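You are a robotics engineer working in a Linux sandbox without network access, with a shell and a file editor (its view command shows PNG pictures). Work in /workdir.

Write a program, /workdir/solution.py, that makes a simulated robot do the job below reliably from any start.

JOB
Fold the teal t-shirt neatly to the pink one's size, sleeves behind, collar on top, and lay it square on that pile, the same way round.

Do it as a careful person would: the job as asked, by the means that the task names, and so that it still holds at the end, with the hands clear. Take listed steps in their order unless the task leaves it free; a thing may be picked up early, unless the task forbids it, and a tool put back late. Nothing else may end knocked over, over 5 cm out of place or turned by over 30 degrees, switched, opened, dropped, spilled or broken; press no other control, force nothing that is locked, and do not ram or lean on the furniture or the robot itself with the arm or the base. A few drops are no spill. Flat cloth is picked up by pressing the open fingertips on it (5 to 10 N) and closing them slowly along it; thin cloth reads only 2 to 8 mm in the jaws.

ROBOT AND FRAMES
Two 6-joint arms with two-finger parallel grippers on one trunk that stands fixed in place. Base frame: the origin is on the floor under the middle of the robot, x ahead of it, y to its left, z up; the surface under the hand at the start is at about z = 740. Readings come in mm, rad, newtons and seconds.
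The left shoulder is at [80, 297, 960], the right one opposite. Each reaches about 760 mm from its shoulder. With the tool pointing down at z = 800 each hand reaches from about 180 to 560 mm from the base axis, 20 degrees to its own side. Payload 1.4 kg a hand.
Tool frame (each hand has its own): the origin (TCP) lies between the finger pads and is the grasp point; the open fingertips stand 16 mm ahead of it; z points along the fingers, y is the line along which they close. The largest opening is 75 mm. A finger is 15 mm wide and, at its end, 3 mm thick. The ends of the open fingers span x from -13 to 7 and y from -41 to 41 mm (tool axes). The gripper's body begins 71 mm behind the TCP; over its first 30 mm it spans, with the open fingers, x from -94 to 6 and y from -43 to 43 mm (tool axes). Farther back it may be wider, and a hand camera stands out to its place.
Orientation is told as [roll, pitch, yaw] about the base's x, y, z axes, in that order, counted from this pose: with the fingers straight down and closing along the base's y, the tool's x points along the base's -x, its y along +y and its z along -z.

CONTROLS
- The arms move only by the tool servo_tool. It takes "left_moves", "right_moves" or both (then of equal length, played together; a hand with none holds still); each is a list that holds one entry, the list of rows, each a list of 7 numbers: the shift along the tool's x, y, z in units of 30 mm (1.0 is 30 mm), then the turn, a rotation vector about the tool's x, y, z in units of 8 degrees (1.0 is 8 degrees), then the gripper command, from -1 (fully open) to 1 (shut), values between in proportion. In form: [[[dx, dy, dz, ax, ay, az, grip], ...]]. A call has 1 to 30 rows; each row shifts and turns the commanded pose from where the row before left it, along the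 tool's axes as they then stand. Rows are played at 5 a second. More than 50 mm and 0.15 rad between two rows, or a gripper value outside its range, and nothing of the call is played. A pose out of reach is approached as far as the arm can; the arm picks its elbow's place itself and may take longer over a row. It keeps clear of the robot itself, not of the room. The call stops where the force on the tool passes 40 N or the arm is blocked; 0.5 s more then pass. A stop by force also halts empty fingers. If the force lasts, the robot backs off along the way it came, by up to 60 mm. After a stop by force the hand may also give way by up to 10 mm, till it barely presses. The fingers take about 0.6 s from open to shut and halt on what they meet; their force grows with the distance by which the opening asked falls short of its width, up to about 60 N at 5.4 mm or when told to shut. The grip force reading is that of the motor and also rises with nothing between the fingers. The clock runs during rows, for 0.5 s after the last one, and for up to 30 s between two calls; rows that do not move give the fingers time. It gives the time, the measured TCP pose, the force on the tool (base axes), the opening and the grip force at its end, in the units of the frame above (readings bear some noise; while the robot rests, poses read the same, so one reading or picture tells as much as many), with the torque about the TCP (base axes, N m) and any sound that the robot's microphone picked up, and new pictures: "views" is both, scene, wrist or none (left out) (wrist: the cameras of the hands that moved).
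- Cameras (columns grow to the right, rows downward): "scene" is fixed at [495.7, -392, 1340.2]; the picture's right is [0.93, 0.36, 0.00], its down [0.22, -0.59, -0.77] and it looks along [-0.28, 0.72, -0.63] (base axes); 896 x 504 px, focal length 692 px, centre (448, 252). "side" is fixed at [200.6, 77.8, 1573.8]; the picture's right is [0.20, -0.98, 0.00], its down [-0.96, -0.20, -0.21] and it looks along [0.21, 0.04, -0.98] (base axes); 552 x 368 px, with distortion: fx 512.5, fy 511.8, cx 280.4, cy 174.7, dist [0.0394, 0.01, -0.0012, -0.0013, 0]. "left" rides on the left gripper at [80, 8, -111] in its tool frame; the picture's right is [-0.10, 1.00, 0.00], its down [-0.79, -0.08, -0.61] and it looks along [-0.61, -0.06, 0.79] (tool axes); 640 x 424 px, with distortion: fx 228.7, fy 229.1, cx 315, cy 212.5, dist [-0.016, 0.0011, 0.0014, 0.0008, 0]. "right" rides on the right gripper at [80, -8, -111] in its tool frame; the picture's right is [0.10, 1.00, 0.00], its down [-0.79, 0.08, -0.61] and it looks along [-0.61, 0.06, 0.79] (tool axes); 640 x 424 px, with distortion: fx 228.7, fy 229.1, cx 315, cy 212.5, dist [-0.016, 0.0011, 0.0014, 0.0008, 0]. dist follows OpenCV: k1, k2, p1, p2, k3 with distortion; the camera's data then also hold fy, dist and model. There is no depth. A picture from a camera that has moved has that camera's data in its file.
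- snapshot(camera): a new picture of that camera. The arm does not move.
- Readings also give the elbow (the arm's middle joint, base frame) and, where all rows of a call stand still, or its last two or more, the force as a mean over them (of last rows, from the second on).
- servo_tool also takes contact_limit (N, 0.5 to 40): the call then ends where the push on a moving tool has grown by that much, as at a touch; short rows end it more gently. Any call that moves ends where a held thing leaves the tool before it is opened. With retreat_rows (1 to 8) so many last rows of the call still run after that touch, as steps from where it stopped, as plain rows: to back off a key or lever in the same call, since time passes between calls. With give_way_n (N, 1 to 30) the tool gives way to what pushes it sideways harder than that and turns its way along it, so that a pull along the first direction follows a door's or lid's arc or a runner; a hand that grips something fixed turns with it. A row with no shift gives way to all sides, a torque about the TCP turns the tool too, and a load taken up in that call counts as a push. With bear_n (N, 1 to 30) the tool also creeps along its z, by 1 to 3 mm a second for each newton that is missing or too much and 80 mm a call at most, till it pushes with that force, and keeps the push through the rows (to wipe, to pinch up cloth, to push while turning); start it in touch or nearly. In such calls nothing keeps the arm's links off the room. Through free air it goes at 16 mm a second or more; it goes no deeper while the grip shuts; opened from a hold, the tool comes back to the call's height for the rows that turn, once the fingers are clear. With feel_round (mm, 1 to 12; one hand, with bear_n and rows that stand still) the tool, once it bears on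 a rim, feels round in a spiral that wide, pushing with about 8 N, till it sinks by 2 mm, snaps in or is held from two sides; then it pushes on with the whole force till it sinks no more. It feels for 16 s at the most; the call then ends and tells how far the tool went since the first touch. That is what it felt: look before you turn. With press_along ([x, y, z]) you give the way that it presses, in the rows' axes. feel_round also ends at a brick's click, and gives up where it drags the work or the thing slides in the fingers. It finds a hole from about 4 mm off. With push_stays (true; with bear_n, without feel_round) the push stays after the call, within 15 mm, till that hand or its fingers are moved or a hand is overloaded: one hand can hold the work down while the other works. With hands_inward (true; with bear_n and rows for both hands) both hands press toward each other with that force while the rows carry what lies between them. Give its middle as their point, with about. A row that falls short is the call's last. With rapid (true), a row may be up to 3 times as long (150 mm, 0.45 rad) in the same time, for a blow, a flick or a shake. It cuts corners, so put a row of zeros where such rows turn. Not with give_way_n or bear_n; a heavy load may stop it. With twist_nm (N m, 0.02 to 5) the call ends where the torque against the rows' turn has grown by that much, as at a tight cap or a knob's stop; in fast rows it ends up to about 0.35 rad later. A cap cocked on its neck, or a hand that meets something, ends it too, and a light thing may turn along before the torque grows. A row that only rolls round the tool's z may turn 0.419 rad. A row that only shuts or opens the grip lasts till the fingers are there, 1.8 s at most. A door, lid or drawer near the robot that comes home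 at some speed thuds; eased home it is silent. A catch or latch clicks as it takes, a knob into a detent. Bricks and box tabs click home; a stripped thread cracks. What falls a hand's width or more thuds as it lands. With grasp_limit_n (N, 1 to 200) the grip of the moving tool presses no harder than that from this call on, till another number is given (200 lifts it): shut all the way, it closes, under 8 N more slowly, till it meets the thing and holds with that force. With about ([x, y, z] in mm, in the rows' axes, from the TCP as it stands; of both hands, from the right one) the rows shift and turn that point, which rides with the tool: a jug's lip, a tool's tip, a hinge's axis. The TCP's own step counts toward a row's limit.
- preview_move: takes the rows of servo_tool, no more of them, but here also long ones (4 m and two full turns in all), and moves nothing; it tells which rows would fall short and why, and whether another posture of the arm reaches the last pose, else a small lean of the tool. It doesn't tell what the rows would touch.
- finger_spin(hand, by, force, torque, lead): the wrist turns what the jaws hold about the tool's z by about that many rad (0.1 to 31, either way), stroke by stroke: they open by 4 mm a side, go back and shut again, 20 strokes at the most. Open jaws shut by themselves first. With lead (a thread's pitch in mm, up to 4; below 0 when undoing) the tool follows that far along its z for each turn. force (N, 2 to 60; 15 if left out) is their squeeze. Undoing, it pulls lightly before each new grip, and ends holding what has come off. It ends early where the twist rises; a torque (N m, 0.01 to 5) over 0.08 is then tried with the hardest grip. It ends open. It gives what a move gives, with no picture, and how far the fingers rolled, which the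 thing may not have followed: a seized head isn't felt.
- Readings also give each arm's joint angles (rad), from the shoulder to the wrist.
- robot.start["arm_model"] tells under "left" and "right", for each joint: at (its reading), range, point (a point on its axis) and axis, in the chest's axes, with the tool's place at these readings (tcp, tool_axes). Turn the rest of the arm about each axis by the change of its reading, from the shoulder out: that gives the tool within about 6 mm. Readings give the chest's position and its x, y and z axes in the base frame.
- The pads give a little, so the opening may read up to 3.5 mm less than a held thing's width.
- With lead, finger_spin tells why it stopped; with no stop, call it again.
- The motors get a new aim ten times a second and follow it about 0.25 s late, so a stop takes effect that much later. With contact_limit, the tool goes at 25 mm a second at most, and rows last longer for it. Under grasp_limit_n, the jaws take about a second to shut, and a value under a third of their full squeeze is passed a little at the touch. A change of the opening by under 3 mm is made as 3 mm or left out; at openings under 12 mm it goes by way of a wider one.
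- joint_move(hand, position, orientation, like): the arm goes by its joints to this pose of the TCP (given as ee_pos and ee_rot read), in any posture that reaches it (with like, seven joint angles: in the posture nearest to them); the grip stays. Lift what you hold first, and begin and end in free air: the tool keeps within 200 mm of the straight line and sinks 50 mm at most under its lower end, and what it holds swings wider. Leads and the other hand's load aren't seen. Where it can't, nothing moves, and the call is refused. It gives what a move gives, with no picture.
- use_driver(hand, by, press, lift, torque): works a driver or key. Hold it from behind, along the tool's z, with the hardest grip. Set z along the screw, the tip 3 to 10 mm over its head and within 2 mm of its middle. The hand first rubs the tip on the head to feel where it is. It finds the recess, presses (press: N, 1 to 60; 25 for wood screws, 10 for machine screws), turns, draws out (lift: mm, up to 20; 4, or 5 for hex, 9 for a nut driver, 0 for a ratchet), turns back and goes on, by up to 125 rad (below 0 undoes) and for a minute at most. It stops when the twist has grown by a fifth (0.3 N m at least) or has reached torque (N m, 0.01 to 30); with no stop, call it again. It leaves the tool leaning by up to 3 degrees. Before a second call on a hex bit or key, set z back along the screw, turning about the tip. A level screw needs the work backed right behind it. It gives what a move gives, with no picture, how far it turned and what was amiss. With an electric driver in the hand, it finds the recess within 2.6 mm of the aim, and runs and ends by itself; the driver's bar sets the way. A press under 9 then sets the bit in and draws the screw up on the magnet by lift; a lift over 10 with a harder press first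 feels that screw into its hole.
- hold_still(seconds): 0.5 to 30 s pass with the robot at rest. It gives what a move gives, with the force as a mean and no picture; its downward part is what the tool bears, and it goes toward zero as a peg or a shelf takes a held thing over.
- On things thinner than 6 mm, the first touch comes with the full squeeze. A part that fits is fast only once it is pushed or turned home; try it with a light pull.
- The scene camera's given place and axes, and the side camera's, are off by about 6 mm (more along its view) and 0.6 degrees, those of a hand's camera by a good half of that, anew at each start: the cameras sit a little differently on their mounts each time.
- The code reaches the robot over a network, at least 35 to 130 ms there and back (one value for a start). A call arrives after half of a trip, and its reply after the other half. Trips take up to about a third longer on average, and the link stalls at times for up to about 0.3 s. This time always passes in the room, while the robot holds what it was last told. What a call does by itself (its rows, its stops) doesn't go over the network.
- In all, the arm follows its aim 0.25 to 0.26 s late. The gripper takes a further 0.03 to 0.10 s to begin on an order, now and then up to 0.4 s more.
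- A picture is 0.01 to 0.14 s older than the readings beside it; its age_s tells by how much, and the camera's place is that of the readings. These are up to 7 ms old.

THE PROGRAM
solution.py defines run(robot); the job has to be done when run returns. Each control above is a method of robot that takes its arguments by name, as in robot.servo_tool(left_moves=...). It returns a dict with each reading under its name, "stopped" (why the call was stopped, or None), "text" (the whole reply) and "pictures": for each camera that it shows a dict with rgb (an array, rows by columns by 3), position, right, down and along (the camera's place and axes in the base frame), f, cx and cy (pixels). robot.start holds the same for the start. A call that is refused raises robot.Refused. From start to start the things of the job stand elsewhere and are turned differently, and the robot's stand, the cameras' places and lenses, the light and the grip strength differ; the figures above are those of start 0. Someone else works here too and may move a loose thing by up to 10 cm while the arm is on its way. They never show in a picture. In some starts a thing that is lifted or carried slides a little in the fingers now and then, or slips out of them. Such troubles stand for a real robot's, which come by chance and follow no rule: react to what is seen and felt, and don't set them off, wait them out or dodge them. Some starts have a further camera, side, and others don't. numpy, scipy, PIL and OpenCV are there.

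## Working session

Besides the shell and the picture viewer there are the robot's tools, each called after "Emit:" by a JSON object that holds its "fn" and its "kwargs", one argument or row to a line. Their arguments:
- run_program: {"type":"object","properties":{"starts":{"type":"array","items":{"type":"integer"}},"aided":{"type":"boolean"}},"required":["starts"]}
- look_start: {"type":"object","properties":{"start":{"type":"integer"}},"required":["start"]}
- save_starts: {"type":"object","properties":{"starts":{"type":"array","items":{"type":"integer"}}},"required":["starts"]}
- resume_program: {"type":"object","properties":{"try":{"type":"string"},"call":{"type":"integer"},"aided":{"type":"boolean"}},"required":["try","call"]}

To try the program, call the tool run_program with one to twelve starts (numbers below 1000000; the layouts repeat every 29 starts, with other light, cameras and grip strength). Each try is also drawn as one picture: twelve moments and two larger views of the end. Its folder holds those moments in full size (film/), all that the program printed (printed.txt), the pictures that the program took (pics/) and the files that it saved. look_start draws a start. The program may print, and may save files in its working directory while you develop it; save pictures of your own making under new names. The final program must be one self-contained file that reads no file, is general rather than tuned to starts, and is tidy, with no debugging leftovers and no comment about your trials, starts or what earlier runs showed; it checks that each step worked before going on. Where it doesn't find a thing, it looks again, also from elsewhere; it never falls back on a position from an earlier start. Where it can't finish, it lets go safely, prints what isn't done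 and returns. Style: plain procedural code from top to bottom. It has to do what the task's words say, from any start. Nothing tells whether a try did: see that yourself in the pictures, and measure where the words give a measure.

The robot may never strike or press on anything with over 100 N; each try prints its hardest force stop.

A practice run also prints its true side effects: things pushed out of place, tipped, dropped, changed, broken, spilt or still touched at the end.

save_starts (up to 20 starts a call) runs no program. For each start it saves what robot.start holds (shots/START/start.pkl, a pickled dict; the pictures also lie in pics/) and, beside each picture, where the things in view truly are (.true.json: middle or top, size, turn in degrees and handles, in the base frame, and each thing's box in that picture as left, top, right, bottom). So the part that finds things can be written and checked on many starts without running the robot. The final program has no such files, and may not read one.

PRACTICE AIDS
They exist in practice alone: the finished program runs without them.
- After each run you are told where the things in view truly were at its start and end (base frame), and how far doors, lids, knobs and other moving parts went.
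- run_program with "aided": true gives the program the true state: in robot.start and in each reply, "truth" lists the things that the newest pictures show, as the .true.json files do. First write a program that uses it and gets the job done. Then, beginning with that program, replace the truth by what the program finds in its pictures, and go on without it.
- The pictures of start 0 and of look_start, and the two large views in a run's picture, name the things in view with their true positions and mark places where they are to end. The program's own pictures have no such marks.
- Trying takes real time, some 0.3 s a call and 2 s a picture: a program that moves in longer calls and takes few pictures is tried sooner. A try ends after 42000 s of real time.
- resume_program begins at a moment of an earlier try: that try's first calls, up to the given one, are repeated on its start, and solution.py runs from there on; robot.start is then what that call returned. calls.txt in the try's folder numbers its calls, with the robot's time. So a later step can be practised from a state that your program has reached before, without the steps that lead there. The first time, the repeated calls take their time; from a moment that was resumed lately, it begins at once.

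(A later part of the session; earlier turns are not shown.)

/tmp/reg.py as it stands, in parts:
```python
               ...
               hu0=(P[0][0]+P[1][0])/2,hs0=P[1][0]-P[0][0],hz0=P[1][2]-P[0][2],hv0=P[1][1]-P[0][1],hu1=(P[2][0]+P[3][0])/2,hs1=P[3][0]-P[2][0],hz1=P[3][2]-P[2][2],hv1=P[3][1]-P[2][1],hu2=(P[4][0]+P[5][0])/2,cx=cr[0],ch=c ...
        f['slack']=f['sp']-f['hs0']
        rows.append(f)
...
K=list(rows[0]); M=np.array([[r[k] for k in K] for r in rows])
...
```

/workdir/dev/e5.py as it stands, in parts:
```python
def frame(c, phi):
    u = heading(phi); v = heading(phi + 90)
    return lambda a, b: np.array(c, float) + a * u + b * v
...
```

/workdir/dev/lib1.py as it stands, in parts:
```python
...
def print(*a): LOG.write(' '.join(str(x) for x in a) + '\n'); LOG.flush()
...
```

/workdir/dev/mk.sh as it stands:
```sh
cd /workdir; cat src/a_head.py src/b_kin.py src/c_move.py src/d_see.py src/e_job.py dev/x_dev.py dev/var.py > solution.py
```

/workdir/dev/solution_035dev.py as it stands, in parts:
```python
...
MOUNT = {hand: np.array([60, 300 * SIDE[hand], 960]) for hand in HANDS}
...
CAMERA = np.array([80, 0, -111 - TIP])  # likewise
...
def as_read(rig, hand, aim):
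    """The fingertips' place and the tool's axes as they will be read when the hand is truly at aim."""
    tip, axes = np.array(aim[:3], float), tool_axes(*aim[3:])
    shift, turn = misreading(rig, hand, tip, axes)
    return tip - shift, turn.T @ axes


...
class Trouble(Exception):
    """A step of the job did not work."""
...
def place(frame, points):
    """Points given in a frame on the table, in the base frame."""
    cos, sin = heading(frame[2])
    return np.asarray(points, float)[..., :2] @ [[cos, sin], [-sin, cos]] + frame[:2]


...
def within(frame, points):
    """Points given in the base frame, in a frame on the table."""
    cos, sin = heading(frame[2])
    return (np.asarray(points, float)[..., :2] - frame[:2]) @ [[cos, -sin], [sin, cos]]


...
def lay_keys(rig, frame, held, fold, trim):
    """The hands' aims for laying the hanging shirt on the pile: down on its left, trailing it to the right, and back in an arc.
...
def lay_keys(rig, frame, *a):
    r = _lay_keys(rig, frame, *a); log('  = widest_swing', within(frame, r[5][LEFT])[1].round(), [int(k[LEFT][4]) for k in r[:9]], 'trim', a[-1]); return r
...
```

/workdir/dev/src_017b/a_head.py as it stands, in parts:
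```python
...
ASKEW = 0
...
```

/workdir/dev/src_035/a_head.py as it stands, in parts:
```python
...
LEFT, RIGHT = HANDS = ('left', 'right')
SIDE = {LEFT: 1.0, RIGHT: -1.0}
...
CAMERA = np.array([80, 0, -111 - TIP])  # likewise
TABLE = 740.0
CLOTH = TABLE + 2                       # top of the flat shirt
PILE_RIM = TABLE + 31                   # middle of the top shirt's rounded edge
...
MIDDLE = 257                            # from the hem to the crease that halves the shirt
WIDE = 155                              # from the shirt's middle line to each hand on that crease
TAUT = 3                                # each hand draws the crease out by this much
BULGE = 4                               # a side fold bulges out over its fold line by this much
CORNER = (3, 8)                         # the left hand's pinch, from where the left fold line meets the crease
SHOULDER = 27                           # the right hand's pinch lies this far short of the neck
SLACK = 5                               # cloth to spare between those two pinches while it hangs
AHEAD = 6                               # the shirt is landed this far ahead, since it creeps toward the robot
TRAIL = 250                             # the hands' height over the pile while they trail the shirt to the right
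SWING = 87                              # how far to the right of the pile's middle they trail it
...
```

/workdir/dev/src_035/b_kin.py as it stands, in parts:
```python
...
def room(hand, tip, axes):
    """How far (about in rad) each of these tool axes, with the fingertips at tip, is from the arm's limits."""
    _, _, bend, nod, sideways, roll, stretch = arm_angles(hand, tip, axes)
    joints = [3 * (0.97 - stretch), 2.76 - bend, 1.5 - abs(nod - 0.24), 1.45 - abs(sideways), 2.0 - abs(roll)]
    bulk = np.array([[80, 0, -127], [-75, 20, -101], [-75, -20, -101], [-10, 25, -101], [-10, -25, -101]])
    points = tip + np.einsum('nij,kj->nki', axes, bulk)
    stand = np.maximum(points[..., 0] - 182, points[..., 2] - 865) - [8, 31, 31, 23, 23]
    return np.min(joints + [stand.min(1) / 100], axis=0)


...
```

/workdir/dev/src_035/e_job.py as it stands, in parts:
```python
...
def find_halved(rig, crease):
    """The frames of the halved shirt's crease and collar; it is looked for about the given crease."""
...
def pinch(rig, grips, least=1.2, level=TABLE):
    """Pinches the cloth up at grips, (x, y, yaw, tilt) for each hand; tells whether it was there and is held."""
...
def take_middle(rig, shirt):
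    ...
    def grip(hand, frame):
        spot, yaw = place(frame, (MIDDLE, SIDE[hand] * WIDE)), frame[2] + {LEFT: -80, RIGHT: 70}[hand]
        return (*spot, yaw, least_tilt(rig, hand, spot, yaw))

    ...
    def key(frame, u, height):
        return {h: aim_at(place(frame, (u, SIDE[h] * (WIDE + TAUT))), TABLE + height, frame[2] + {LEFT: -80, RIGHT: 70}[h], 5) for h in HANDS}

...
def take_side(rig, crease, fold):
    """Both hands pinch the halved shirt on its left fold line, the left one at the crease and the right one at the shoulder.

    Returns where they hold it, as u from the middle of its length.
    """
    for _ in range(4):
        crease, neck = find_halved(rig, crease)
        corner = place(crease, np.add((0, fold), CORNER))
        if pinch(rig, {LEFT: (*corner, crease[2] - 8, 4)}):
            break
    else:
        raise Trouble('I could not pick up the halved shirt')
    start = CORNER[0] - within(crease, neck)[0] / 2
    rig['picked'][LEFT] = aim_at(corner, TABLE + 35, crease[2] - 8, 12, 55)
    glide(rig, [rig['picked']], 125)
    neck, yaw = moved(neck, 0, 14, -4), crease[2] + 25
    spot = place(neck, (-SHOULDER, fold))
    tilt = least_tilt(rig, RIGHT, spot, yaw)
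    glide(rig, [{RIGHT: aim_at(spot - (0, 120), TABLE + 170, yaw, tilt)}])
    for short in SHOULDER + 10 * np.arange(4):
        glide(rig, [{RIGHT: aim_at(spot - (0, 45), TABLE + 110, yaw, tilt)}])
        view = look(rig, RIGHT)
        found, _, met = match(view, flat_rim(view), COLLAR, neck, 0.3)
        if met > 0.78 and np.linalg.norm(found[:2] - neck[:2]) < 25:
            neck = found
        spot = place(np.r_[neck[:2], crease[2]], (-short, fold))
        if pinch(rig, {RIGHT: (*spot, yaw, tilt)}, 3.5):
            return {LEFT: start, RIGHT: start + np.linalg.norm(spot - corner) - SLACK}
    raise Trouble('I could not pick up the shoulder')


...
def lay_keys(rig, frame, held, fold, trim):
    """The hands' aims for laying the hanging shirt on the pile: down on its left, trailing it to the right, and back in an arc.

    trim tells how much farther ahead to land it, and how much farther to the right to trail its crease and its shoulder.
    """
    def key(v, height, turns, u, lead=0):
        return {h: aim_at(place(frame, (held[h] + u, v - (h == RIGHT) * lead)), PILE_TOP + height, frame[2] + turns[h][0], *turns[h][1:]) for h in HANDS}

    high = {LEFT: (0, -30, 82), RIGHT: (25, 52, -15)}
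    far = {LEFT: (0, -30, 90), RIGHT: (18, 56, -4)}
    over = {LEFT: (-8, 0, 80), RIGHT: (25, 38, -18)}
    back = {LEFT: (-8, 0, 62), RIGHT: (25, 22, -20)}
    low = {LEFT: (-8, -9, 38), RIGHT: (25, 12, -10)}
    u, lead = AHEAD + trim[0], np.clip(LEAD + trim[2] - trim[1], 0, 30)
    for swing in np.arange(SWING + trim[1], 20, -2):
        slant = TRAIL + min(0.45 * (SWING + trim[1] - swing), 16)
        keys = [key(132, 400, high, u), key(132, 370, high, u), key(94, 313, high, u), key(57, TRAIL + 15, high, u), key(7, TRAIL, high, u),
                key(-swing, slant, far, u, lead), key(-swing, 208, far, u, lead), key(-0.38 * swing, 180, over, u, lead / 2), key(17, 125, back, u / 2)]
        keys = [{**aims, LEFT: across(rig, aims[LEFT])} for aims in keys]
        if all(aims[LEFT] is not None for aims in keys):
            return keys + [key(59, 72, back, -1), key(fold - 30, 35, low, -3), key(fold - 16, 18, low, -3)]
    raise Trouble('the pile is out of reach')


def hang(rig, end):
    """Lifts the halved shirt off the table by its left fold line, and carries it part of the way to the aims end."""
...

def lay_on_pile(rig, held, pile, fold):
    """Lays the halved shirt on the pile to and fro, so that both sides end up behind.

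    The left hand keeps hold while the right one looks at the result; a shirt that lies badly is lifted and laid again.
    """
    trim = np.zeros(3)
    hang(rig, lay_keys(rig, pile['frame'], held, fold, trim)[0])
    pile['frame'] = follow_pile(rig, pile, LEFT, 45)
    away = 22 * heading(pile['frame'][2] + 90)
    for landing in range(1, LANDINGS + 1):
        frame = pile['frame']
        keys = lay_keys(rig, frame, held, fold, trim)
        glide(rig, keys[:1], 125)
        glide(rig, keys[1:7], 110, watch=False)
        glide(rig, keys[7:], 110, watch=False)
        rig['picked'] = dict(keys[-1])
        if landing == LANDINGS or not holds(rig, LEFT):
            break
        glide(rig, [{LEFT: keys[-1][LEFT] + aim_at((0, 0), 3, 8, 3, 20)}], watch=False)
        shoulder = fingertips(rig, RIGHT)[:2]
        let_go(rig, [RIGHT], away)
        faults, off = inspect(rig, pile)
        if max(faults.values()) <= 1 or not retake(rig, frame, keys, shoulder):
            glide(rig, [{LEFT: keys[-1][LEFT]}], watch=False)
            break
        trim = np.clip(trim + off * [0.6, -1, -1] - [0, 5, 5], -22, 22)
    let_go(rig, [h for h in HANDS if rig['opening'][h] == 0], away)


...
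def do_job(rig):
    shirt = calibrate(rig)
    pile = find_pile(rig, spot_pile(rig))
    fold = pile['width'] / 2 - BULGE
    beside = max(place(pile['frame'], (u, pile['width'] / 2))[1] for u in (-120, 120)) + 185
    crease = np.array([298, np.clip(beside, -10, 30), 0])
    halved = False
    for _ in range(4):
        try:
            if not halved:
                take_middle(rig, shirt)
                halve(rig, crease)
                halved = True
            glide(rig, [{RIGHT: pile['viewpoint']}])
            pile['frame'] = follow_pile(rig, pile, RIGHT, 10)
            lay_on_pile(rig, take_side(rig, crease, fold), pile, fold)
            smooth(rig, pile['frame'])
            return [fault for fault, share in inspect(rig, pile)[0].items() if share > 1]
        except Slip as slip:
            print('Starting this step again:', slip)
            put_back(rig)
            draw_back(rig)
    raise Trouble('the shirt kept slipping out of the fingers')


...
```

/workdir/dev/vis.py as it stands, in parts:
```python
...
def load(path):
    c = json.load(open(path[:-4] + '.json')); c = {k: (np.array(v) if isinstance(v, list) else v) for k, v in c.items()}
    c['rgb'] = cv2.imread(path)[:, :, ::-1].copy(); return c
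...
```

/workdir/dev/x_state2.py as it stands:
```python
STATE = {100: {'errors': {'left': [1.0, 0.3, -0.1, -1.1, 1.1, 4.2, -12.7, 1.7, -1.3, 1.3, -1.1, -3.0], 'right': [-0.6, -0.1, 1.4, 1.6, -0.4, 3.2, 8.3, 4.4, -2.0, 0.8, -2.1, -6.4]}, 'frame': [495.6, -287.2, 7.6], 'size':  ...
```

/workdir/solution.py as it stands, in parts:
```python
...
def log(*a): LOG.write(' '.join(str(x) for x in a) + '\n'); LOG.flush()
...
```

```bash
cd /workdir; sed -i "s/f\['slack'\]=/f['ang2']=np.degrees(np.arctan2(*(gr-gl)[1::-1]))-cr[2]; f['sp2']=np.linalg.norm((gr-gl)[:2]); f['slack']=/" /tmp/reg.py; python3 /tmp/reg.py >/dev/null; cat > /tmp/reg3.py <<'E'
import pickle,numpy as np
np.set_printoptions(precision=2,suppress=True,linewidth=200)
rows=pickle.load(open('/tmp/rows.pkl','rb')); K=list(rows[0]); M=np.array([[r[k] for k in K] for r in rows],float)
for name,sel in (('32,34,35',(M[:,0]>144)|(M[:,0]<115)),('34/35',M[:,0]>144)):
  X=M[sel]; g=lambda k:X[:,K.index(k)]
  print(name,{k:(g(k).mean().round(1),g(k).std().round(1)) for k in ('ang','ang2','sp2','ln','wl','wr','dlv','drv','dl','dr')})
  for t in ('skew','off','mid'):
    for fs in (['ang'],['ang2'],['ang2','nk'],['ang2','wl'],['ang2','sw'],['ang2','cx'],['ang2','sp2','ln']):
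        A=np.c_[np.ones(len(X)),*[g(k)-g(k).mean() for k in fs]]; b=np.linalg.lstsq(A,g(t),rcond=None)[0]; r=g(t)-A@b; H=np.diag(A@np.linalg.pinv(A))
        print('  ',t,fs,b,'sd %.1f -> loo %.1f'%(g(t).std(),np.sqrt(((r/(1-H))**2).mean())))
for r in sorted(rows,key=lambda r:r['skew']):
    if r['s']>144: print(r['s'],r['skew'],r['wl'],r['wr'],round(r['ang2'],1),round(r['cx']),round(r['dl'],1),round(r['dlv'],1))
E
python3 /tmp/reg3.py
```

```text
32,34,35 {'ang': (np.float64(3.0), np.float64(2.1)), 'ang2': (np.float64(3.7), np.float64(2.1)), 'sp2': (np.float64(193.8), np.float64(6.7)), 'ln': (np.float64(225.9), np.float64(4.0)), 'wl': (np.float64(4.1), np.float64(1.0)), 'wr': (np.float64(5.1), np.float64(0.8)), 'dlv': (np.float64(2.1), np.float64(1.8)), 'drv': (np.float64(-0.1), np.float64(1.8)), 'dl': (np.float64(-1.0), np.float64(1.0)), 'dr': (np.float64(0.0), np.float64(1.8))}
   skew ['ang'] [ 4.33 -1.91] sd 7.6 -> loo 6.9
   skew ['ang2'] [ 4.33 -1.86] sd 7.6 -> loo 7.0
   skew ['ang2', 'nk'] [ 4.33 -1.61 -0.54] sd 7.6 -> loo 7.2
   skew ['ang2', 'wl'] [ 4.33 -1.72 -1.77] sd 7.6 -> loo 7.1
   skew ['ang2', 'sw'] [ 4.33 -1.7   0.19] sd 7.6 -> loo 7.0
   skew ['ang2', 'cx'] [ 4.33 -1.35 -0.35] sd 7.6 -> loo 6.8
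   skew ['ang2', 'sp2', 'ln'] [ 4.33 -2.13 -0.38  0.54] sd 7.6 -> loo 7.0
   off ['ang'] [-0.32  2.83] sd 10.5 -> loo 9.1
   off ['ang2'] [-0.32  2.67] sd 10.5 -> loo 9.4
   off ['ang2', 'nk'] [-0.32  3.08 -0.9 ] sd 10.5 -> loo 9.9
   off ['ang2', 'wl'] [-0.32  2.38  3.49] sd 10.5 -> loo 8.7
   off ['ang2', 'sw'] [-0.32  2.72  0.07] sd 10.5 -> loo 9.8
   off ['ang2', 'cx'] [-0.32  2.39  0.19] sd 10.5 -> loo 9.5
   off ['ang2', 'sp2', 'ln'] [-0.32  3.51  0.39  0.21] sd 10.5 -> loo 10.1
   mid ['ang'] [ 2.55 -1.62] sd 6.9 -> loo 6.3
   mid ['ang2'] [ 2.55 -1.5 ] sd 6.9 -> loo 6.4
   mid ['ang2', 'nk'] [ 2.55 -1.72  0.47] sd 6.9 -> loo 6.6
   mid ['ang2', 'wl'] [ 2.55 -1.38 -1.5 ] sd 6.9 -> loo 6.3
   mid ['ang2', 'sw'] [ 2.55 -1.51 -0.01] sd 6.9 -> loo 6.6
   mid ['ang2', 'cx'] [ 2.55 -1.18 -0.22] sd 6.9 -> loo 6.5
   mid ['ang2', 'sp2', 'ln'] [ 2.55 -2.17 -0.26 -0.3 ] sd 6.9 -> loo 6.7
34/35 {'ang': (np.float64(2.7), np.float64(2.0)), 'ang2': (np.float64(3.4), np.float64(1.9)), 'sp2': (np.float64(196.5), np.float64(4.7)), 'ln': (np.float64(226.1), np.float64(4.1)), 'wl': (np.float64(3.9), np.float64(0.9)), 'wr': (np.float64(5.2), np.float64(0.8)), 'dlv': (np.float64(2.4), np.float64(1.8)), 'drv': (np.float64(0.3), np.float64(1.8)), 'dl': (np.float64(-0.9), np.float64(1.1)), 'dr': (np.float64(0.2), np.float64(2.1))}
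   skew ['ang'] [ 4.13 -2.34] sd 6.7 -> loo 5.5
   skew ['ang2'] [ 4.13 -2.07] sd 6.7 -> loo 6.0
   skew ['ang2', 'nk'] [ 4.13 -3.54  2.49] sd 6.7 -> loo 6.1
   skew ['ang2', 'wl'] [ 4.13 -1.29 -4.31] sd 6.7 -> loo 4.8
   skew ['ang2', 'sw'] [ 4.13 -1.74  0.14] sd 6.7 -> loo 6.3
   skew ['ang2', 'cx'] [ 4.13 -1.49 -0.28] sd 6.7 -> loo 6.1
   skew ['ang2', 'sp2', 'ln'] [ 4.13 -1.3   0.16  0.46] sd 6.7 -> loo 6.7
   off ['ang'] [0.75 3.52] sd 10.0 -> loo 7.8
   off ['ang2'] [0.75 3.31] sd 10.0 -> loo 8.5
   off ['ang2', 'nk'] [ 0.75  6.37 -5.18] sd 10.0 -> loo 8.3
   off ['ang2', 'wl'] [0.75 2.61 3.86] sd 10.0 -> loo 8.0
   off ['ang2', 'sw'] [0.75 3.52 0.09] sd 10.0 -> loo 9.0
   off ['ang2', 'cx'] [0.75 3.04 0.13] sd 10.0 -> loo 8.8
   off ['ang2', 'sp2', 'ln'] [ 0.75  2.5  -0.86  0.78] sd 10.0 -> loo 8.9
   mid ['ang'] [ 1.29 -2.02] sd 6.8 -> loo 5.9
   mid ['ang2'] [ 1.29 -1.87] sd 6.8 -> loo 6.4
   mid ['ang2', 'nk'] [ 1.29 -3.94  3.51] sd 6.8 -> loo 5.9
   mid ['ang2', 'wl'] [ 1.29 -1.5  -2.06] sd 6.8 -> loo 6.3
   mid ['ang2', 'sw'] [ 1.29 -1.93 -0.02] sd 6.8 -> loo 6.8
   mid ['ang2', 'cx'] [ 1.29 -1.44 -0.21] sd 6.8 -> loo 6.5
   mid ['ang2', 'sp2', 'ln'] [ 1.29 -1.43  0.73 -0.9 ] sd 6.8 -> loo 6.1
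154 -8.0 4.9 6.0 9.1 299 -1.8 1.4
173 -3.0 4.3 6.0 4.3 295 -2.3 5.7
155 -2.5 3.8 5.2 5.2 298 -1.5 2.0
161 -2.0 4.6 4.3 2.7 292 -1.7 0.2
150 -2.0 4.8 5.3 2.0 293 -1.4 2.1
152 0.0 4.3 4.0 2.8 292 0.1 -0.8
151 0.5 5.4 5.1 4.9 305 -0.6 -1.0
163 1.0 3.8 6.4 3.5 290 0.4 3.9
148 2.0 4.0 4.3 4.8 295 -0.2 4.8
149 2.0 3.8 5.5 2.3 303 -1.3 3.5
159 2.0 5.1 4.1 2.7 290 -2.1 2.8
166 2.5 3.3 5.3 2.1 296 -1.4 1.9
153 4.0 3.8 5.0 3.1 288 0.1 4.1
170 4.5 4.8 5.1 4.8 290 -0.4 0.9
146 5.0 3.6 4.9 2.4 293 -2.1 1.9
162 5.0 3.4 5.0 6.8 297 0.1 3.5
181 5.0 4.2 5.0 1.2 290 -1.3 3.9
158 6.0 3.4 5.4 3.8 283 -2.3 3.6
145 6.5 4.6 4.5 3.1 289 0.7 1.0
157 7.0 2.6 7.7 3.0 287 0.9 2.5
160 8.5 3.8 5.2 2.4 287 -0.4 0.0
165 11.5 4.5 5.3 2.0 287 0.9 0.7
147 21.5 1.7 4.8 -0.8 268 -1.9 2.5
156 22.0 2.2 4.6 2.2 298 -2.3 5.8
```

```bash
cd /workdir; cat > /tmp/reg4.py <<'E'
import pickle,numpy as np,glob,re
rows=pickle.load(open('/tmp/rows.pkl','rb'))
exec(open('/workdir/dev/x_state2.py').read())
for r in sorted(rows,key=lambda r:r['wl']):
    t=open('/workdir/runs/%s/log.txt'%STATE[r['s']]['tr']).read().split('\n')
    w=[l.split(' w ')[1].strip() for l in t if ('take_side/pinch/shift' in l or 'lay_on_pile/hang' in l) and ' l [' in l]
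    print(r['s'],'wl',r['wl'],'skew %5.1f off %5.1f pleat %.1f ang %4.1f cx %d nL %d dl %.1f dlv %.1f'%(r['skew'],r['off'],r['pleat'],r['ang'],r['cx'],r['nL'],r['dl'],r['dlv']),w)
E
python3 /tmp/reg4.py; grep -h "^CORNER\|^MIDDLE\|^SLACK\|^SHOULDER" runs/032_start100/solution.py runs/033_start117/solution.py runs/034_start145/solution.py | cut -c1-30
```

```text
147 wl 1.7 skew  21.5 off -18.9 pleat 0.1 ang -1.6 cx 267 nL -111 dl -1.9 dlv 2.5 ['0.0 21.0', '22.0 0.1', '0.0 37.9', '22.0 0.0', '1.7 36.9', '1.7 36.7']
156 wl 2.2 skew  22.0 off -15.3 pleat 0.1 ang  0.2 cx 298 nL -112 dl -2.3 dlv 5.8 ['2.2 27.2', '2.2 26.8']
133 wl 2.6 skew  -7.0 off   4.8 pleat 0.8 ang  6.5 cx 293 nL -107 dl 0.2 dlv 3.1 ['2.6 60.1', '2.6 60.1']
157 wl 2.6 skew   7.0 off  -2.1 pleat 0.3 ang  2.1 cx 287 nL -113 dl 0.9 dlv 2.5 ['2.6 59.6', '2.6 60.3']
100 wl 3.0 skew   6.5 off  -3.9 pleat 0.1 ang  5.9 cx 291 nL -108 dl -0.5 dlv 0.5 ['2.8 22.2', '2.6 21.1']
101 wl 3.0 skew   4.5 off  -4.0 pleat 2.0 ang  2.4 cx 297 nL -110 dl 0.1 dlv 3.9 ['3.0 50.5', '2.6 50.2']
123 wl 3.0 skew   6.5 off   1.8 pleat 0.7 ang  3.1 cx 300 nL -117 dl -2.1 dlv 4.1 ['3.0 52.4', '2.5 53.6']
117 wl 3.1 skew  -4.5 off   9.7 pleat 2.0 ang  6.6 cx 294 nL -114 dl -0.6 dlv 2.1 ['3.1 60.2', '2.9 59.8']
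128 wl 3.1 skew  -1.5 off   6.3 pleat 1.1 ang  9.1 cx 290 nL -113 dl 0.7 dlv 1.1 ['3.1 60.1', '2.4 59.9']
142 wl 3.3 skew  -4.0 off  -1.4 pleat 0.2 ang  8.4 cx 295 nL -108 dl -1.6 dlv 1.2 ['3.3 54.7', '3.0 55.1']
166 wl 3.3 skew   2.5 off  -3.1 pleat 0.7 ang  1.6 cx 296 nL -109 dl -1.4 dlv 1.9 ['3.2 33.4', '3.0 32.1']
158 wl 3.4 skew   6.0 off  10.7 pleat 0.2 ang  2.6 cx 283 nL -124 dl -2.3 dlv 3.6 ['3.2 14.3', '3.1 12.9']
162 wl 3.4 skew   5.0 off  -5.5 pleat 0.4 ang  4.7 cx 296 nL -109 dl 0.1 dlv 3.5 ['3.4 60.0', '3.1 60.0']
119 wl 3.5 skew  -3.5 off   5.7 pleat 2.0 ang  8.5 cx 293 nL -117 dl -0.9 dlv 2.4 ['3.5 58.0', '2.8 58.1']
141 wl 3.5 skew -10.0 off  17.6 pleat 1.6 ang  8.2 cx 291 nL -119 dl -2.9 dlv 3.3 ['3.5 51.9', '3.2 51.9']
146 wl 3.6 skew   5.0 off   6.7 pleat 0.1 ang  1.9 cx 293 nL -121 dl -2.1 dlv 1.9 ['3.6 59.6', '3.2 60.0']
129 wl 3.8 skew -19.5 off  30.0 pleat 2.0 ang 17.2 cx 293 nL -117 dl -1.9 dlv 3.1 ['3.8 52.9', '3.6 52.9']
149 wl 3.8 skew   2.0 off  -0.7 pleat 0.1 ang  2.0 cx 303 nL -116 dl -1.3 dlv 3.5 ['3.8 44.5', '3.4 42.7']
155 wl 3.8 skew  -2.5 off   6.0 pleat 0.2 ang  4.4 cx 297 nL -110 dl -1.5 dlv 2.0 ['3.8 24.7', '3.6 23.4']
153 wl 3.8 skew   4.0 off -12.5 pleat 1.8 ang  1.7 cx 288 nL -108 dl 0.1 dlv 4.1 ['3.8 56.0', '3.4 55.6']
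160 wl 3.8 skew   8.5 off  -0.6 pleat 0.1 ang  3.0 cx 287 nL -115 dl -0.4 dlv 0.0 ['3.8 55.9', '3.2 55.6']
163 wl 3.8 skew   1.0 off  10.3 pleat 0.3 ang  3.0 cx 290 nL -116 dl 0.4 dlv 3.9 ['3.8 52.1', '3.4 52.0']
114 wl 3.9 skew  -3.5 off  -2.8 pleat 0.2 ang  4.4 cx 298 nL -109 dl -2.0 dlv 1.9 ['3.9 59.7', '3.4 60.4']
118 wl 3.9 skew -11.5 off  16.3 pleat 0.2 ang  9.1 cx 298 nL -111 dl -2.9 dlv 2.8 ['3.9 49.6', '3.6 49.8']
136 wl 3.9 skew   1.5 off  -5.2 pleat 0.9 ang  9.1 cx 297 nL -108 dl 0.3 dlv 0.3 ['3.7 56.1', '3.6 56.5']
138 wl 4.0 skew  12.0 off  -5.2 pleat 2.0 ang  8.5 cx 301 nL -117 dl 0.8 dlv 3.3 ['4.0 20.8', '3.6 19.2']
148 wl 4.0 skew   2.0 off   1.9 pleat 0.1 ang  3.3 cx 295 nL -119 dl -0.2 dlv 4.8 ['4.0 58.1', '3.6 57.9']
92 wl 4.2 skew   0.5 off  -8.1 pleat 0.7 ang  0.6 cx 290 nL -108 dl -1.8 dlv 2.1 ['3.8 58.1', '3.4 58.4']
181 wl 4.2 skew   5.0 off  -5.8 pleat 0.1 ang -0.3 cx 289 nL -111 dl -1.3 dlv 3.9 ['4.2 53.3', '3.5 53.0']
143 wl 4.3 skew   5.5 off  -0.5 pleat 0.2 ang  4.1 cx 288 nL -117 dl 0.1 dlv 1.0 ['4.3 39.1', '3.7 36.4']
152 wl 4.3 skew   0.0 off  -1.8 pleat 0.3 ang  3.1 cx 291 nL -88 dl 0.1 dlv -0.8 ['4.3 53.0', '3.7 52.6']
173 wl 4.3 skew  -3.0 off  19.6 pleat 0.2 ang  2.5 cx 294 nL -116 dl -2.3 dlv 5.7 ['4.3 41.9', '3.6 38.8']
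106 wl 4.4 skew  -2.0 off   9.7 pleat 0.3 ang  2.9 cx 293 nL -109 dl -2.4 dlv 2.5 ['4.4 51.6', '3.6 51.7']
113 wl 4.4 skew  14.5 off -20.9 pleat 0.2 ang  4.1 cx 291 nL -105 dl -2.3 dlv 1.8 ['4.4 55.4', '3.9 54.8']
99 wl 4.4 skew   9.0 off  -3.9 pleat 0.7 ang  3.4 cx 292 nL -115 dl 0.0 dlv 0.2 ['4.4 60.3', '4.1 59.6']
109 wl 4.5 skew  -6.0 off  14.5 pleat 0.3 ang  8.9 cx 292 nL -114 dl -1.4 dlv 1.6 ['4.5 56.0', '3.9 56.9']
96 wl 4.5 skew  -2.0 off  -9.0 pleat 0.2 ang  1.9 cx 288 nL -108 dl -1.6 dlv 2.2 ['4.5 55.3', '3.9 54.8']
165 wl 4.5 skew  11.5 off  -2.6 pleat 0.1 ang  2.0 cx 286 nL -120 dl 0.9 dlv 0.7 ['4.3 37.0', '3.8 34.0']
145 wl 4.6 skew   6.5 off -12.0 pleat 0.2 ang  2.2 cx 289 nL -107 dl 0.7 dlv 1.0 ['4.6 48.2', '4.0 45.4']
161 wl 4.6 skew  -2.0 off   0.7 pleat 0.4 ang  3.5 cx 291 nL -110 dl -1.7 dlv 0.2 ['4.6 38.2', '3.3 60.1']
170 wl 4.8 skew   4.5 off   5.6 pleat 0.2 ang  5.0 cx 290 nL -122 dl -0.4 dlv 0.9 ['4.8 32.7', '3.7 51.2']
150 wl 4.8 skew  -2.0 off  -5.3 pleat 0.2 ang  2.3 cx 292 nL -108 dl -1.4 dlv 2.1 ['4.8 45.3', '4.2 42.3']
154 wl 4.9 skew  -8.0 off  21.9 pleat 0.3 ang  8.1 cx 299 nL -114 dl -1.8 dlv 1.4 ['4.9 45.4', '4.4 43.0']
107 wl 5.1 skew  28.0 off -15.9 pleat 0.1 ang  1.4 cx 286 nL -117 dl 0.4 dlv -2.2 ['4.8 34.7', '4.0 56.1']
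159 wl 5.1 skew   2.0 off   8.1 pleat 0.3 ang  2.0 cx 290 nL -112 dl -2.1 dlv 2.8 ['4.8 30.8', '3.6 50.3']
151 wl 5.4 skew   0.5 off  12.6 pleat 1.6 ang  6.0 cx 305 nL -126 dl -0.6 dlv -1.0 ['5.4 40.3', '5.1 38.0']
88 wl 7.8 skew   3.0 off  15.3 pleat 0.7 ang  3.4 cx 288 nL -121 dl -0.9 dlv 0.4 ['4.5 55.3', '4.2 53.5']
MIDDLE = 257
SHOULDER = 36
MIDDLE = 261
SHOULDER = 36
MIDDLE = 257
SHOULDER = 27
SLACK = 5
```

```bash
cd /workdir; python3 - <<'E'
import re
p='src/a_head.py'; s=open(p).read()
s=s.replace("""WIDE = 155 ""","""ASKEW = 3                               # the left hand pinches this much nearer the hem, the right one farther from it
WIDE = 155 """)
s=s.replace("AHEAD = 6                               # the shirt is landed this far ahead, since it creeps toward the robot\n",
"""AHEAD = 8                               # the shirt is trailed this far ahead, since it creeps toward the robot
DRAW = 32                               # it is drawn ahead by this much as it touches down, lest its crease curl under
""")
open(p,'w').write(s)
p='src/e_job.py'; s=open(p).read()
s=s.replace("place(frame, (MIDDLE, SIDE[hand] * WIDE)), frame[2] + {LEFT","place(frame, (MIDDLE - SIDE[hand] * ASKEW, SIDE[hand] * WIDE)), frame[2] + {LEFT")
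s=s.replace('''    Returns where they hold it, as u from the middle of its length.
    """
    for _ in range(4):
        crease, neck = find_halved(rig, crease)
        corner = place(crease, np.add((0, fold), CORNER))
        if pinch(rig, {LEFT: (*corner, crease[2] - 8, 4)}):
            break
    else:
        raise Trouble('I could not pick up the halved shirt')
    start = CORNER[0] - within(crease, neck)[0] / 2
''','''    Returns where they hold it, as u from the middle of its length, and how far the line between them is turned from the crease's normal.
    """
    for inward, least in ((3, 2.5), (7, 2.5), (10, 1.2), (14, 1.2)):
        crease, neck = find_halved(rig, crease)
        corner = place(crease, (inward, fold + CORNER))
        if pinch(rig, {LEFT: (*corner, crease[2] - 8, 4)}, least):
            break
    else:
        raise Trouble('I could not pick up the halved shirt')
''')
s=s.replace('''            return {LEFT: start, RIGHT: start + np.linalg.norm(spot - corner) - SLACK}
''','''            along, aside = within((*corner, crease[2]), spot)
            start = (inward - along - short) / 2
            return {LEFT: start, RIGHT: start + np.hypot(along, aside) - SLACK}, np.degrees(np.arctan2(aside, along))
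''')
s=s.replace('''        slant = TRAIL + min(0.45 * (SWING + trim[1] - swing), 16)
        keys = [key(132, 400, high, u), key(132, 370, high, u), key(94, 313, high, u), key(57, TRAIL + 15, high, u), key(7, TRAIL, high, u),
                key(-swing, slant, far, u, lead), key(-swing, 208, far, u, lead), key(-0.38 * swing, 180, over, u, lead / 2), key(17, 125, back, u / 2)]
''','''        slant = TRAIL + min(0.45 * (SWING + trim[1] - swing), 16 + 0.4 * max(trim[1], 0))
        keys = [key(132, 400, high, u - DRAW), key(132, 370, high, u - DRAW), key(94, 313, high, u - DRAW),
                key(57, TRAIL + 15, high, u - 0.3 * DRAW), key(7, TRAIL, high, u), key(-swing, slant, far, u, lead),
                key(-swing, 208, far, u, lead), key(-0.38 * swing, 180, over, u, lead / 2), key(17, 125, back, u / 2)]
''')
s=s.replace("def lay_on_pile(rig, held, pile, fold):","def lay_on_pile(rig, pile, fold, held, turn):")
s=s.replace("    trim = np.zeros(3)\n    hang(","    trim = np.array([np.clip(2 * turn - 5, -6, 8), 0, 0])\n    hang(")
s=s.replace("lay_on_pile(rig, take_side(rig, crease, fold), pile, fold)","lay_on_pile(rig, pile, fold, *take_side(rig, crease, fold))")
open(p,'w').write(s)
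p='src/a_head.py'; s=open(p).read()
s=s.replace("CORNER = (3, 8)                         # the left hand's pinch, from where the left fold line meets the crease","CORNER = 8                              # the left hand pinches the crease this far outside the left fold line")
open(p,'w').write(s)
E
bash dev/mk.sh; diff -r src dev/src_035 | grep -c '^[<>]'; time bash dev/dryall.sh 0 1 2 12 16 19 22 5 24 20 13 26 | cut -c1-140
```

```text
34
0 = widest_swing -87.0 [-30, -30, -30, -30, -30, -10, -12, 0, 0] trim [1.8 0. 0. ]
1 = widest_swing -65.0 [-30, -30, -30, -30, -30, -12, -14, 0, 0] trim [1. 0. 0.]
2 = widest_swing -87.0 [-30, -30, -30, -30, -30, -2, -4, 0, 0] trim [2.5 0. 0. ]
12 = widest_swing -87.0 [-30, -30, -30, -30, -30, -26, -26, 0, 0] trim [2.1 0. 0. ]
16 = widest_swing -87.0 [-30, -30, -30, -30, -30, -18, -20, 0, 0] trim [2.6 0. 0. ]
19 = widest_swing -87.0 [-28, -28, -30, -30, -30, -22, -24, 0, 0] trim [1.5 0. 0. ]
22 = widest_swing -81.0 [-30, -30, -30, -30, -30, -12, -14, -2, 0] trim [1.5 0. 0. ]
5 = widest_swing -87.0 [-30, -30, -30, -30, -26, -8, -10, 0, 0] trim [1.7 0. 0. ]
24 = widest_swing -87.0 [-30, -30, -30, -30, -30, -18, -20, 0, 0] trim [1.8 0. 0. ]
20 = widest_swing -63.0 [-30, -30, -30, -26, -12, 10, 8, 2, 0] trim [2.9 0. 0. ]
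13 = widest_swing -79.0 [-28, -30, -30, -26, -14, 10, 8, 2, 0] trim [1.9 0. 0. ]
26 = widest_swing -87.0 [-30, -30, -30, -30, -30, 2, -2, 0, 0] trim [2.2 0. 0. ]
real	2m45.481s
user	4m38.266s
sys	0m12.990s
```

```bash
cd /workdir; cat > /tmp/lk.py <<'E'
import numpy as np
ns={}; exec(''.join(open(f'/workdir/src/{f}.py').read() for f in ('a_head','b_kin','c_move','d_see','e_job')),ns); globals().update(ns)
exec(open('/workdir/dev/x_state2.py').read())
for s,st in sorted(STATE.items(),key=lambda a:a[1]['frame'][0]):
    rig=dict(errors={h:np.array(st['errors'][h]) for h in HANDS}); f=np.array(st['frame']); out=[]
    for t in (-22,-6,0,8,22):
        try:
            k=lay_keys(rig,f,dict(zip(HANDS,st['held'])),103,np.array([t,0,0])); 
            cam=min(np.linalg.norm(((lambda p:p[0]+p[1]@CAMERA)(as_read(rig,LEFT,a[LEFT]))-MOUNT[RIGHT])[:2]) for a in k[:5])
            out.append('%4d/%3d/%3d'%(within(f,k[5][LEFT])[1],cam,min(a[LEFT][0] for a in k)))
        except Trouble: out.append('    --      ')
    print(s,s%29,f.round(),*out)
E
python3 /tmp/lk.py
```

```text
157 12 [ 299. -297.    1.]  -87/201/139  -86/212/155  -86/216/161  -87/221/169  -87/231/183
128 12 [ 304. -296.    1.]  -86/203/149  -87/213/165  -86/217/171  -86/223/179  -87/232/193
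161 16 [ 307. -327.    2.]  -71/173/145  -80/184/161  -81/188/167  -86/194/175  -86/204/189
99 12 [ 312. -300.    3.]  -87/199/151  -86/209/167  -86/213/173  -87/219/181  -87/229/195
117 1 [ 323. -351.    1.]  -45/167/168  -53/180/184  -55/185/190  -63/192/198  -67/199/212
146 1 [ 323. -353.    2.]  -48/166/162  -55/178/178  -58/183/184  -60/190/192  -66/202/206
88 1 [ 328. -359.    3.]  -47/164/162  -53/176/178  -57/181/184  -58/188/192  -69/199/206
106 19 [ 331. -277.   -8.]  -87/251/189  -86/260/205  -87/263/211  -86/268/219  -87/277/229
150 5 [ 332. -332.   -8.]  -86/224/191  -87/235/207  -87/235/213  -87/237/221  -86/243/231
138 22 [ 336. -341.   10.]  -47/146/164  -61/160/179  -65/165/185  -73/172/193  -83/185/207
92 5 [ 337. -325.   -8.]  -87/227/197  -87/238/213  -87/238/219  -86/240/227  -87/245/237
145 0 [ 338. -331.    2.]  -73/189/177  -85/202/193  -87/206/199  -87/213/207  -87/225/221
109 22 [ 338. -340.   12.]  -47/145/161  -58/159/177  -63/165/183  -65/172/190  -80/184/204
118 2 [ 342. -348.    6.]  -52/166/179  -58/180/194  -60/185/200  -69/192/208  -79/205/222
147 2 [ 346. -349.    6.]  -43/156/174  -55/169/190  -59/175/196  -61/182/204  -71/194/218
113 26 [ 360. -344.   15.]  -49/151/177  -66/166/193  -87/172/198  -84/180/206  -84/194/220
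151 6 [ 361. -307.   -8.]  -87/265/222  -86/271/238  -87/275/244  -87/277/252  -87/278/262
142 26 [ 362. -340.   15.]  -49/154/182  -86/170/197  -86/176/203  -84/183/211  -84/197/224
160 15 [ 364. -293.   -6.]  -87/244/215  -86/254/231  -87/258/237  -87/263/245  -87/273/256
156 11 [ 372. -288.    4.]  -87/247/207  -87/260/223  -87/265/229  -86/272/237  -87/283/251
159 14 [ 373. -310.   11.]  -86/193/193  -87/208/209  -86/213/215  -87/220/223  -87/233/237
101 14 [ 378. -314.   11.]  -87/196/201  -86/210/217  -86/216/223  -87/223/230  -87/236/244
152 7 [ 380. -358.    2.]  -75/202/221  -82/211/237  -84/211/243  -81/218/251  -75/220/265
148 3 [ 380. -305.   -9.]  -87/254/240  -86/265/256  -86/265/262  -87/267/270  -87/272/279
119 3 [ 384. -315.   -9.]  -87/260/248  -87/267/264  -86/267/270  -86/273/278  -87/275/287
96 9 [ 385. -299.  -11.]  -86/280/245  -87/283/261  -87/287/267  -87/288/275  -87/293/286
149 4 [ 385. -304.   -5.]  -87/286/237  -86/290/253  -87/294/259  -87/296/267  -87/297/278
166 21 [ 391. -346.   13.]  -77/180/210  -75/191/226  -74/197/231  -73/199/239  -71/208/253
163 18 [ 393. -284.    7.]  -86/239/221  -86/252/237  -86/257/243  -87/264/251  -86/276/265
154 9 [ 393. -295.  -11.]  -87/282/259  -86/288/275  -87/288/280  -86/289/288  -87/294/300
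123 7 [ 394. -358.    2.]  -72/204/235  -84/213/251  -83/213/257  -78/215/265  -73/222/279
181 7 [ 396. -354.    3.]  -73/203/234  -84/212/250  -83/212/256  -79/214/264  -73/222/278
153 8 [ 402. -273.    1.]  -87/289/243  -87/302/259  -87/307/265  -86/313/273  -87/320/287
155 10 [ 405. -333.   10.]  -87/211/231  -87/221/247  -86/222/252  -84/229/260  -80/238/274
133 17 [ 433. -320.  -10.]  -86/281/299  -87/283/315  -86/288/320  -87/289/328  -83/289/338
136 20 [ 435. -352.    5.]  -67/218/274  -60/228/290  -56/229/296  -52/231/304  -47/240/318
162 17 [ 439. -318.  -10.]  -86/280/302  -86/282/318  -87/282/323  -87/283/331  -86/288/340
170 25 [ 443. -342.   -6.]  -86/256/298  -87/259/314  -81/259/320  -75/261/328  -63/267/338
165 20 [ 443. -346.    5.]  -74/215/273  -67/225/289  -65/226/295  -60/233/303  -55/236/317
107 20 [ 444. -345.    6.]  -71/217/274  -65/222/289  -63/228/295  -58/230/303  -51/238/317
141 25 [ 444. -346.   -6.]  -87/261/302  -87/264/318  -83/264/324  -77/270/332  -65/272/343
173 28 [ 456. -266.    1.]  -86/326/297  -87/330/313  -87/335/319  -87/337/327  -86/339/341
114 27 [ 457. -311.    3.]  -86/290/295  -79/299/311  -75/299/317  -69/301/325  -61/308/339
143 27 [ 467. -303.    3.]  -86/295/303  -79/299/319  -74/299/325  -71/301/333  -61/309/347
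158 13 [ 489. -287.    7.]  -87/293/313  -87/302/329  -83/303/335  -79/305/343  -70/313/356
129 13 [ 491. -289.    7.]  -87/296/322  -79/300/338  -75/306/344  -71/308/352  -62/317/366
100 13 [ 496. -287.    8.]  -87/290/320  -79/300/336  -77/300/342  -71/303/350  -63/311/364
```

```bash
cd /workdir; ls runs/035_start157/film runs/035_start157/pics | head -70 | tr '\n' ' '; python3 - <<'E'
import cv2,glob,numpy as np
a=cv2.imread(glob.glob('/workdir/runs/035_start157/pics/000_scene.png')[0]); fs=sorted(glob.glob('/workdir/runs/035_start157/film/*.png'))
ims=[a]+[cv2.resize(cv2.imread(f),(896,504)) for f in fs[-5:-2]]
cv2.imwrite('/tmp/a.png',np.vstack([np.hstack(ims[:2]),np.hstack(ims[2:])]))
E
```

```text
runs/035_start157/film: 00_0s.png 01_14s.png 02_38s.png 03_56s.png 04_68s.png 05_88s.png 06_99s.png 07_116s.png 08_132s.png 09_144s.png 10_164s.png 11_187s.png  runs/035_start157/pics: 000_left.json 000_left.png 000_right.json 000_right.png 000_scene.json 000_scene.png 000_side.json 000_side.png 001_scene.json 001_scene.png 003_left.json 003_left.png 004_right.json 004_right.png 008_left.json 008_left.png 010_left.json 010_left.png 013_left.json 013_left.png 015_left.json 015_left.png 018_left.json 018_left.png 020_left.json 020_left.png 024_right.json 024_right.png 026_right.json 026_right.png 029_right.json 029_right.png 032_right.json 032_right.png 034_right.json 034_right.png 037_scene.json 037_scene.png 039_right.json 039_right.png 041_right.json 041_right.png 044_right.json 044_right.png 046_right.json 046_right.png 048_left.json 048_left.png 049_right.json 049_right.png 050_scene.json 050_scene.png 052_scene.json 052_scene.png 069_right.json 
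```

View /tmp/a.png

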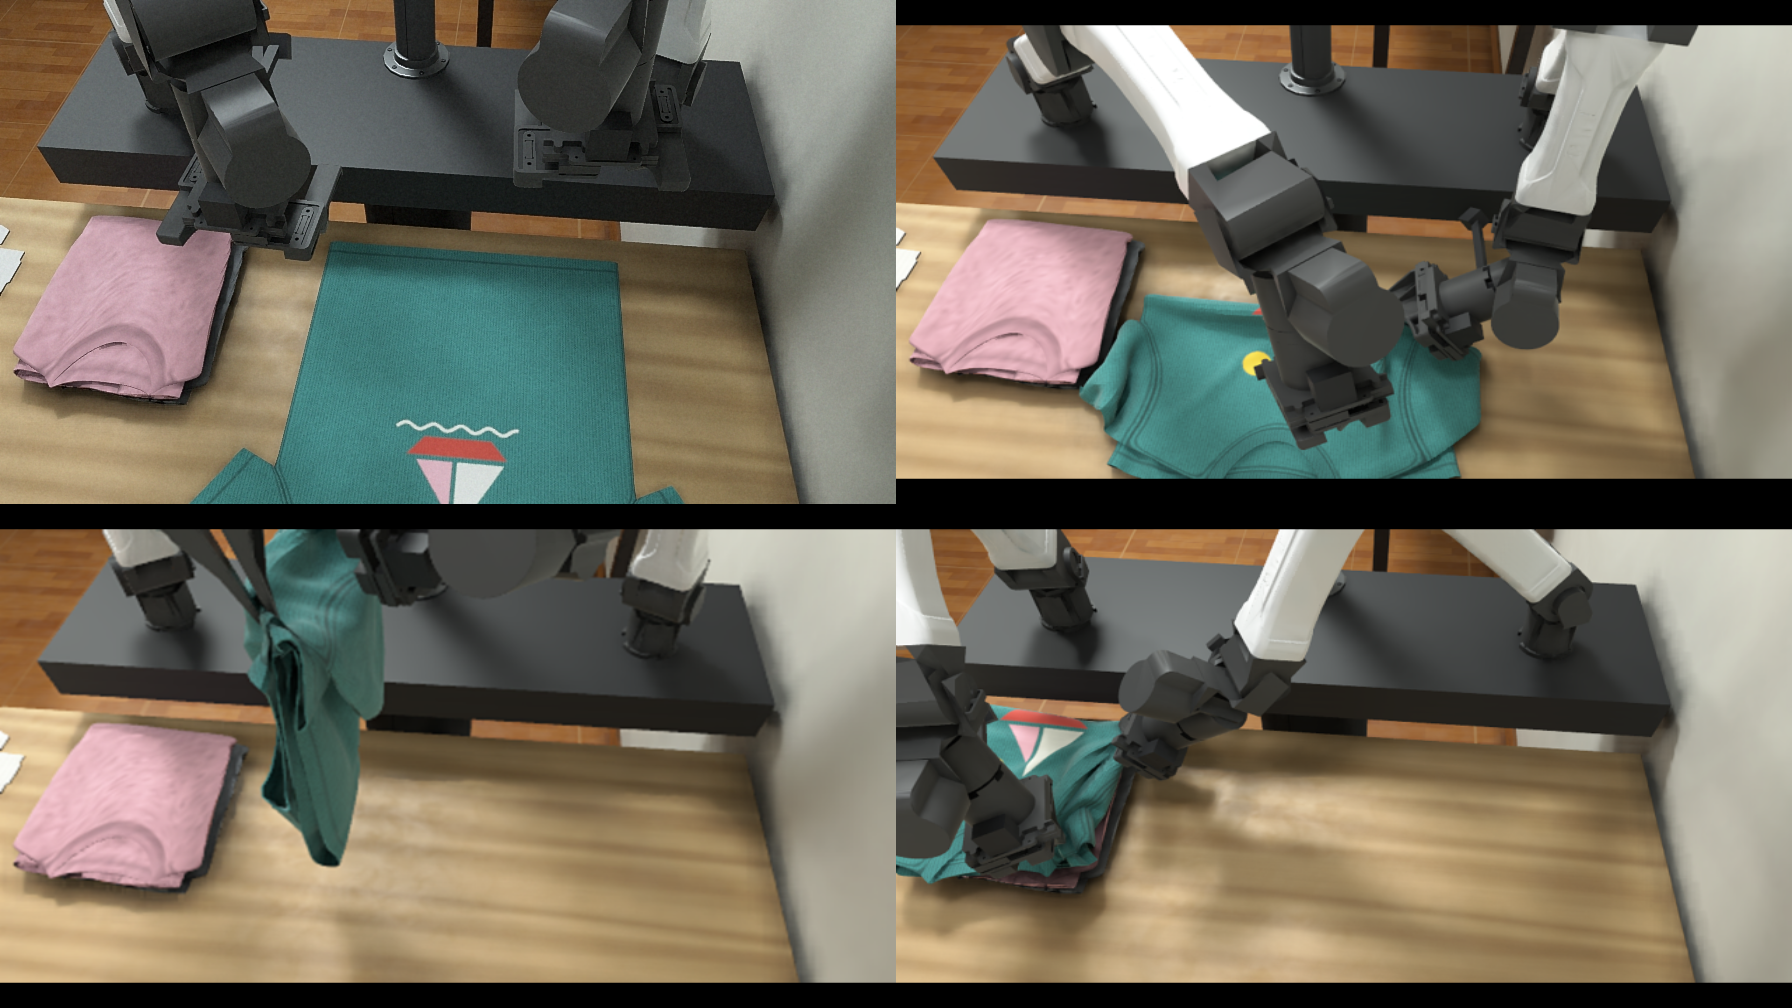

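```bash
cd /workdir; python3 - <<'E'
p='src/a_head.py'; s=open(p).read()
s=s.replace("TABLE = 740.0\n","STAND = (182, 865)                      # x of the front and z of the top of the robot's stand\nTABLE = 740.0\n")
open(p,'w').write(s)
p='src/b_kin.py'; s=open(p).read()
s=s.replace("points[..., 0] - 182, points[..., 2] - 865","points[..., 0] - STAND[0], points[..., 2] - STAND[1]")
open(p,'w').write(s)
p='src/e_job.py'; s=open(p).read()
s=s.replace("""    for swing in np.arange(SWING + trim[1], 20, -2):
""","""    draw = np.clip(place(frame, (held[LEFT] + u, 94))[0] - STAND[0] - 6, 0, DRAW)
    for swing in np.arange(SWING + trim[1], 20, -2):
""").replace("u - DRAW","u - draw").replace("0.3 * DRAW","0.3 * draw")
open(p,'w').write(s)
E
bash dev/mk.sh; python3 /tmp/lk.py | head -14; bash dev/dryall.sh 12 27| cut -c1-140; python3 -c "
for s in (193,196,197,198,200,201,205,204,182,151,153,147): print(s,s%29,end='; ')"
```

```text
157 12 [ 299. -297.    1.]  -87/201/171  -86/212/183  -86/216/183  -87/221/183  -87/231/183
128 12 [ 304. -296.    1.]  -86/203/181  -87/213/187  -86/217/187  -86/223/187  -87/232/193
161 16 [ 307. -327.    2.]  -71/173/177  -80/184/186  -81/188/186  -86/194/186  -86/204/189
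99 12 [ 312. -300.    3.]  -87/199/183  -86/209/186  -86/213/186  -87/219/186  -87/229/195
117 1 [ 323. -351.    1.]  -45/167/187  -53/180/187  -55/185/190  -63/192/198  -67/199/212
146 1 [ 323. -353.    2.]  -48/166/186  -55/178/186  -58/183/186  -60/190/192  -66/202/206
88 1 [ 328. -359.    3.]  -47/164/185  -53/176/185  -57/181/185  -58/188/192  -69/199/206
106 19 [ 331. -277.   -8.]  -87/251/189  -86/260/205  -87/263/211  -86/268/219  -87/277/229
150 5 [ 332. -332.   -8.]  -86/224/191  -87/235/207  -87/235/213  -87/237/221  -86/243/231
138 22 [ 336. -341.   10.]  -47/146/181  -61/160/181  -65/165/185  -73/172/193  -83/185/207
92 5 [ 337. -325.   -8.]  -87/227/197  -87/238/213  -87/238/219  -86/240/227  -87/245/237
145 0 [ 338. -331.    2.]  -73/189/186  -85/202/193  -87/206/199  -87/213/207  -87/225/221
109 22 [ 338. -340.   12.]  -47/145/180  -58/159/180  -63/165/183  -65/172/190  -80/184/204
118 2 [ 342. -348.    6.]  -52/166/184  -58/180/194  -60/185/200  -69/192/208  -79/205/222
12 = widest_swing -87.0 [-30, -30, -30, -30, -30, -26, -26, 0, 0] trim [2.1 0. 0. ]
27 = widest_swing -87.0 [-26, -30, -30, -26, -14, 10, 8, 0, 0] trim [3.3 0. 0. ]
193 19; 196 22; 197 23; 198 24; 200 26; 201 27; 205 2; 204 1; 182 8; 151 6; 153 8; 147 2; 
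```

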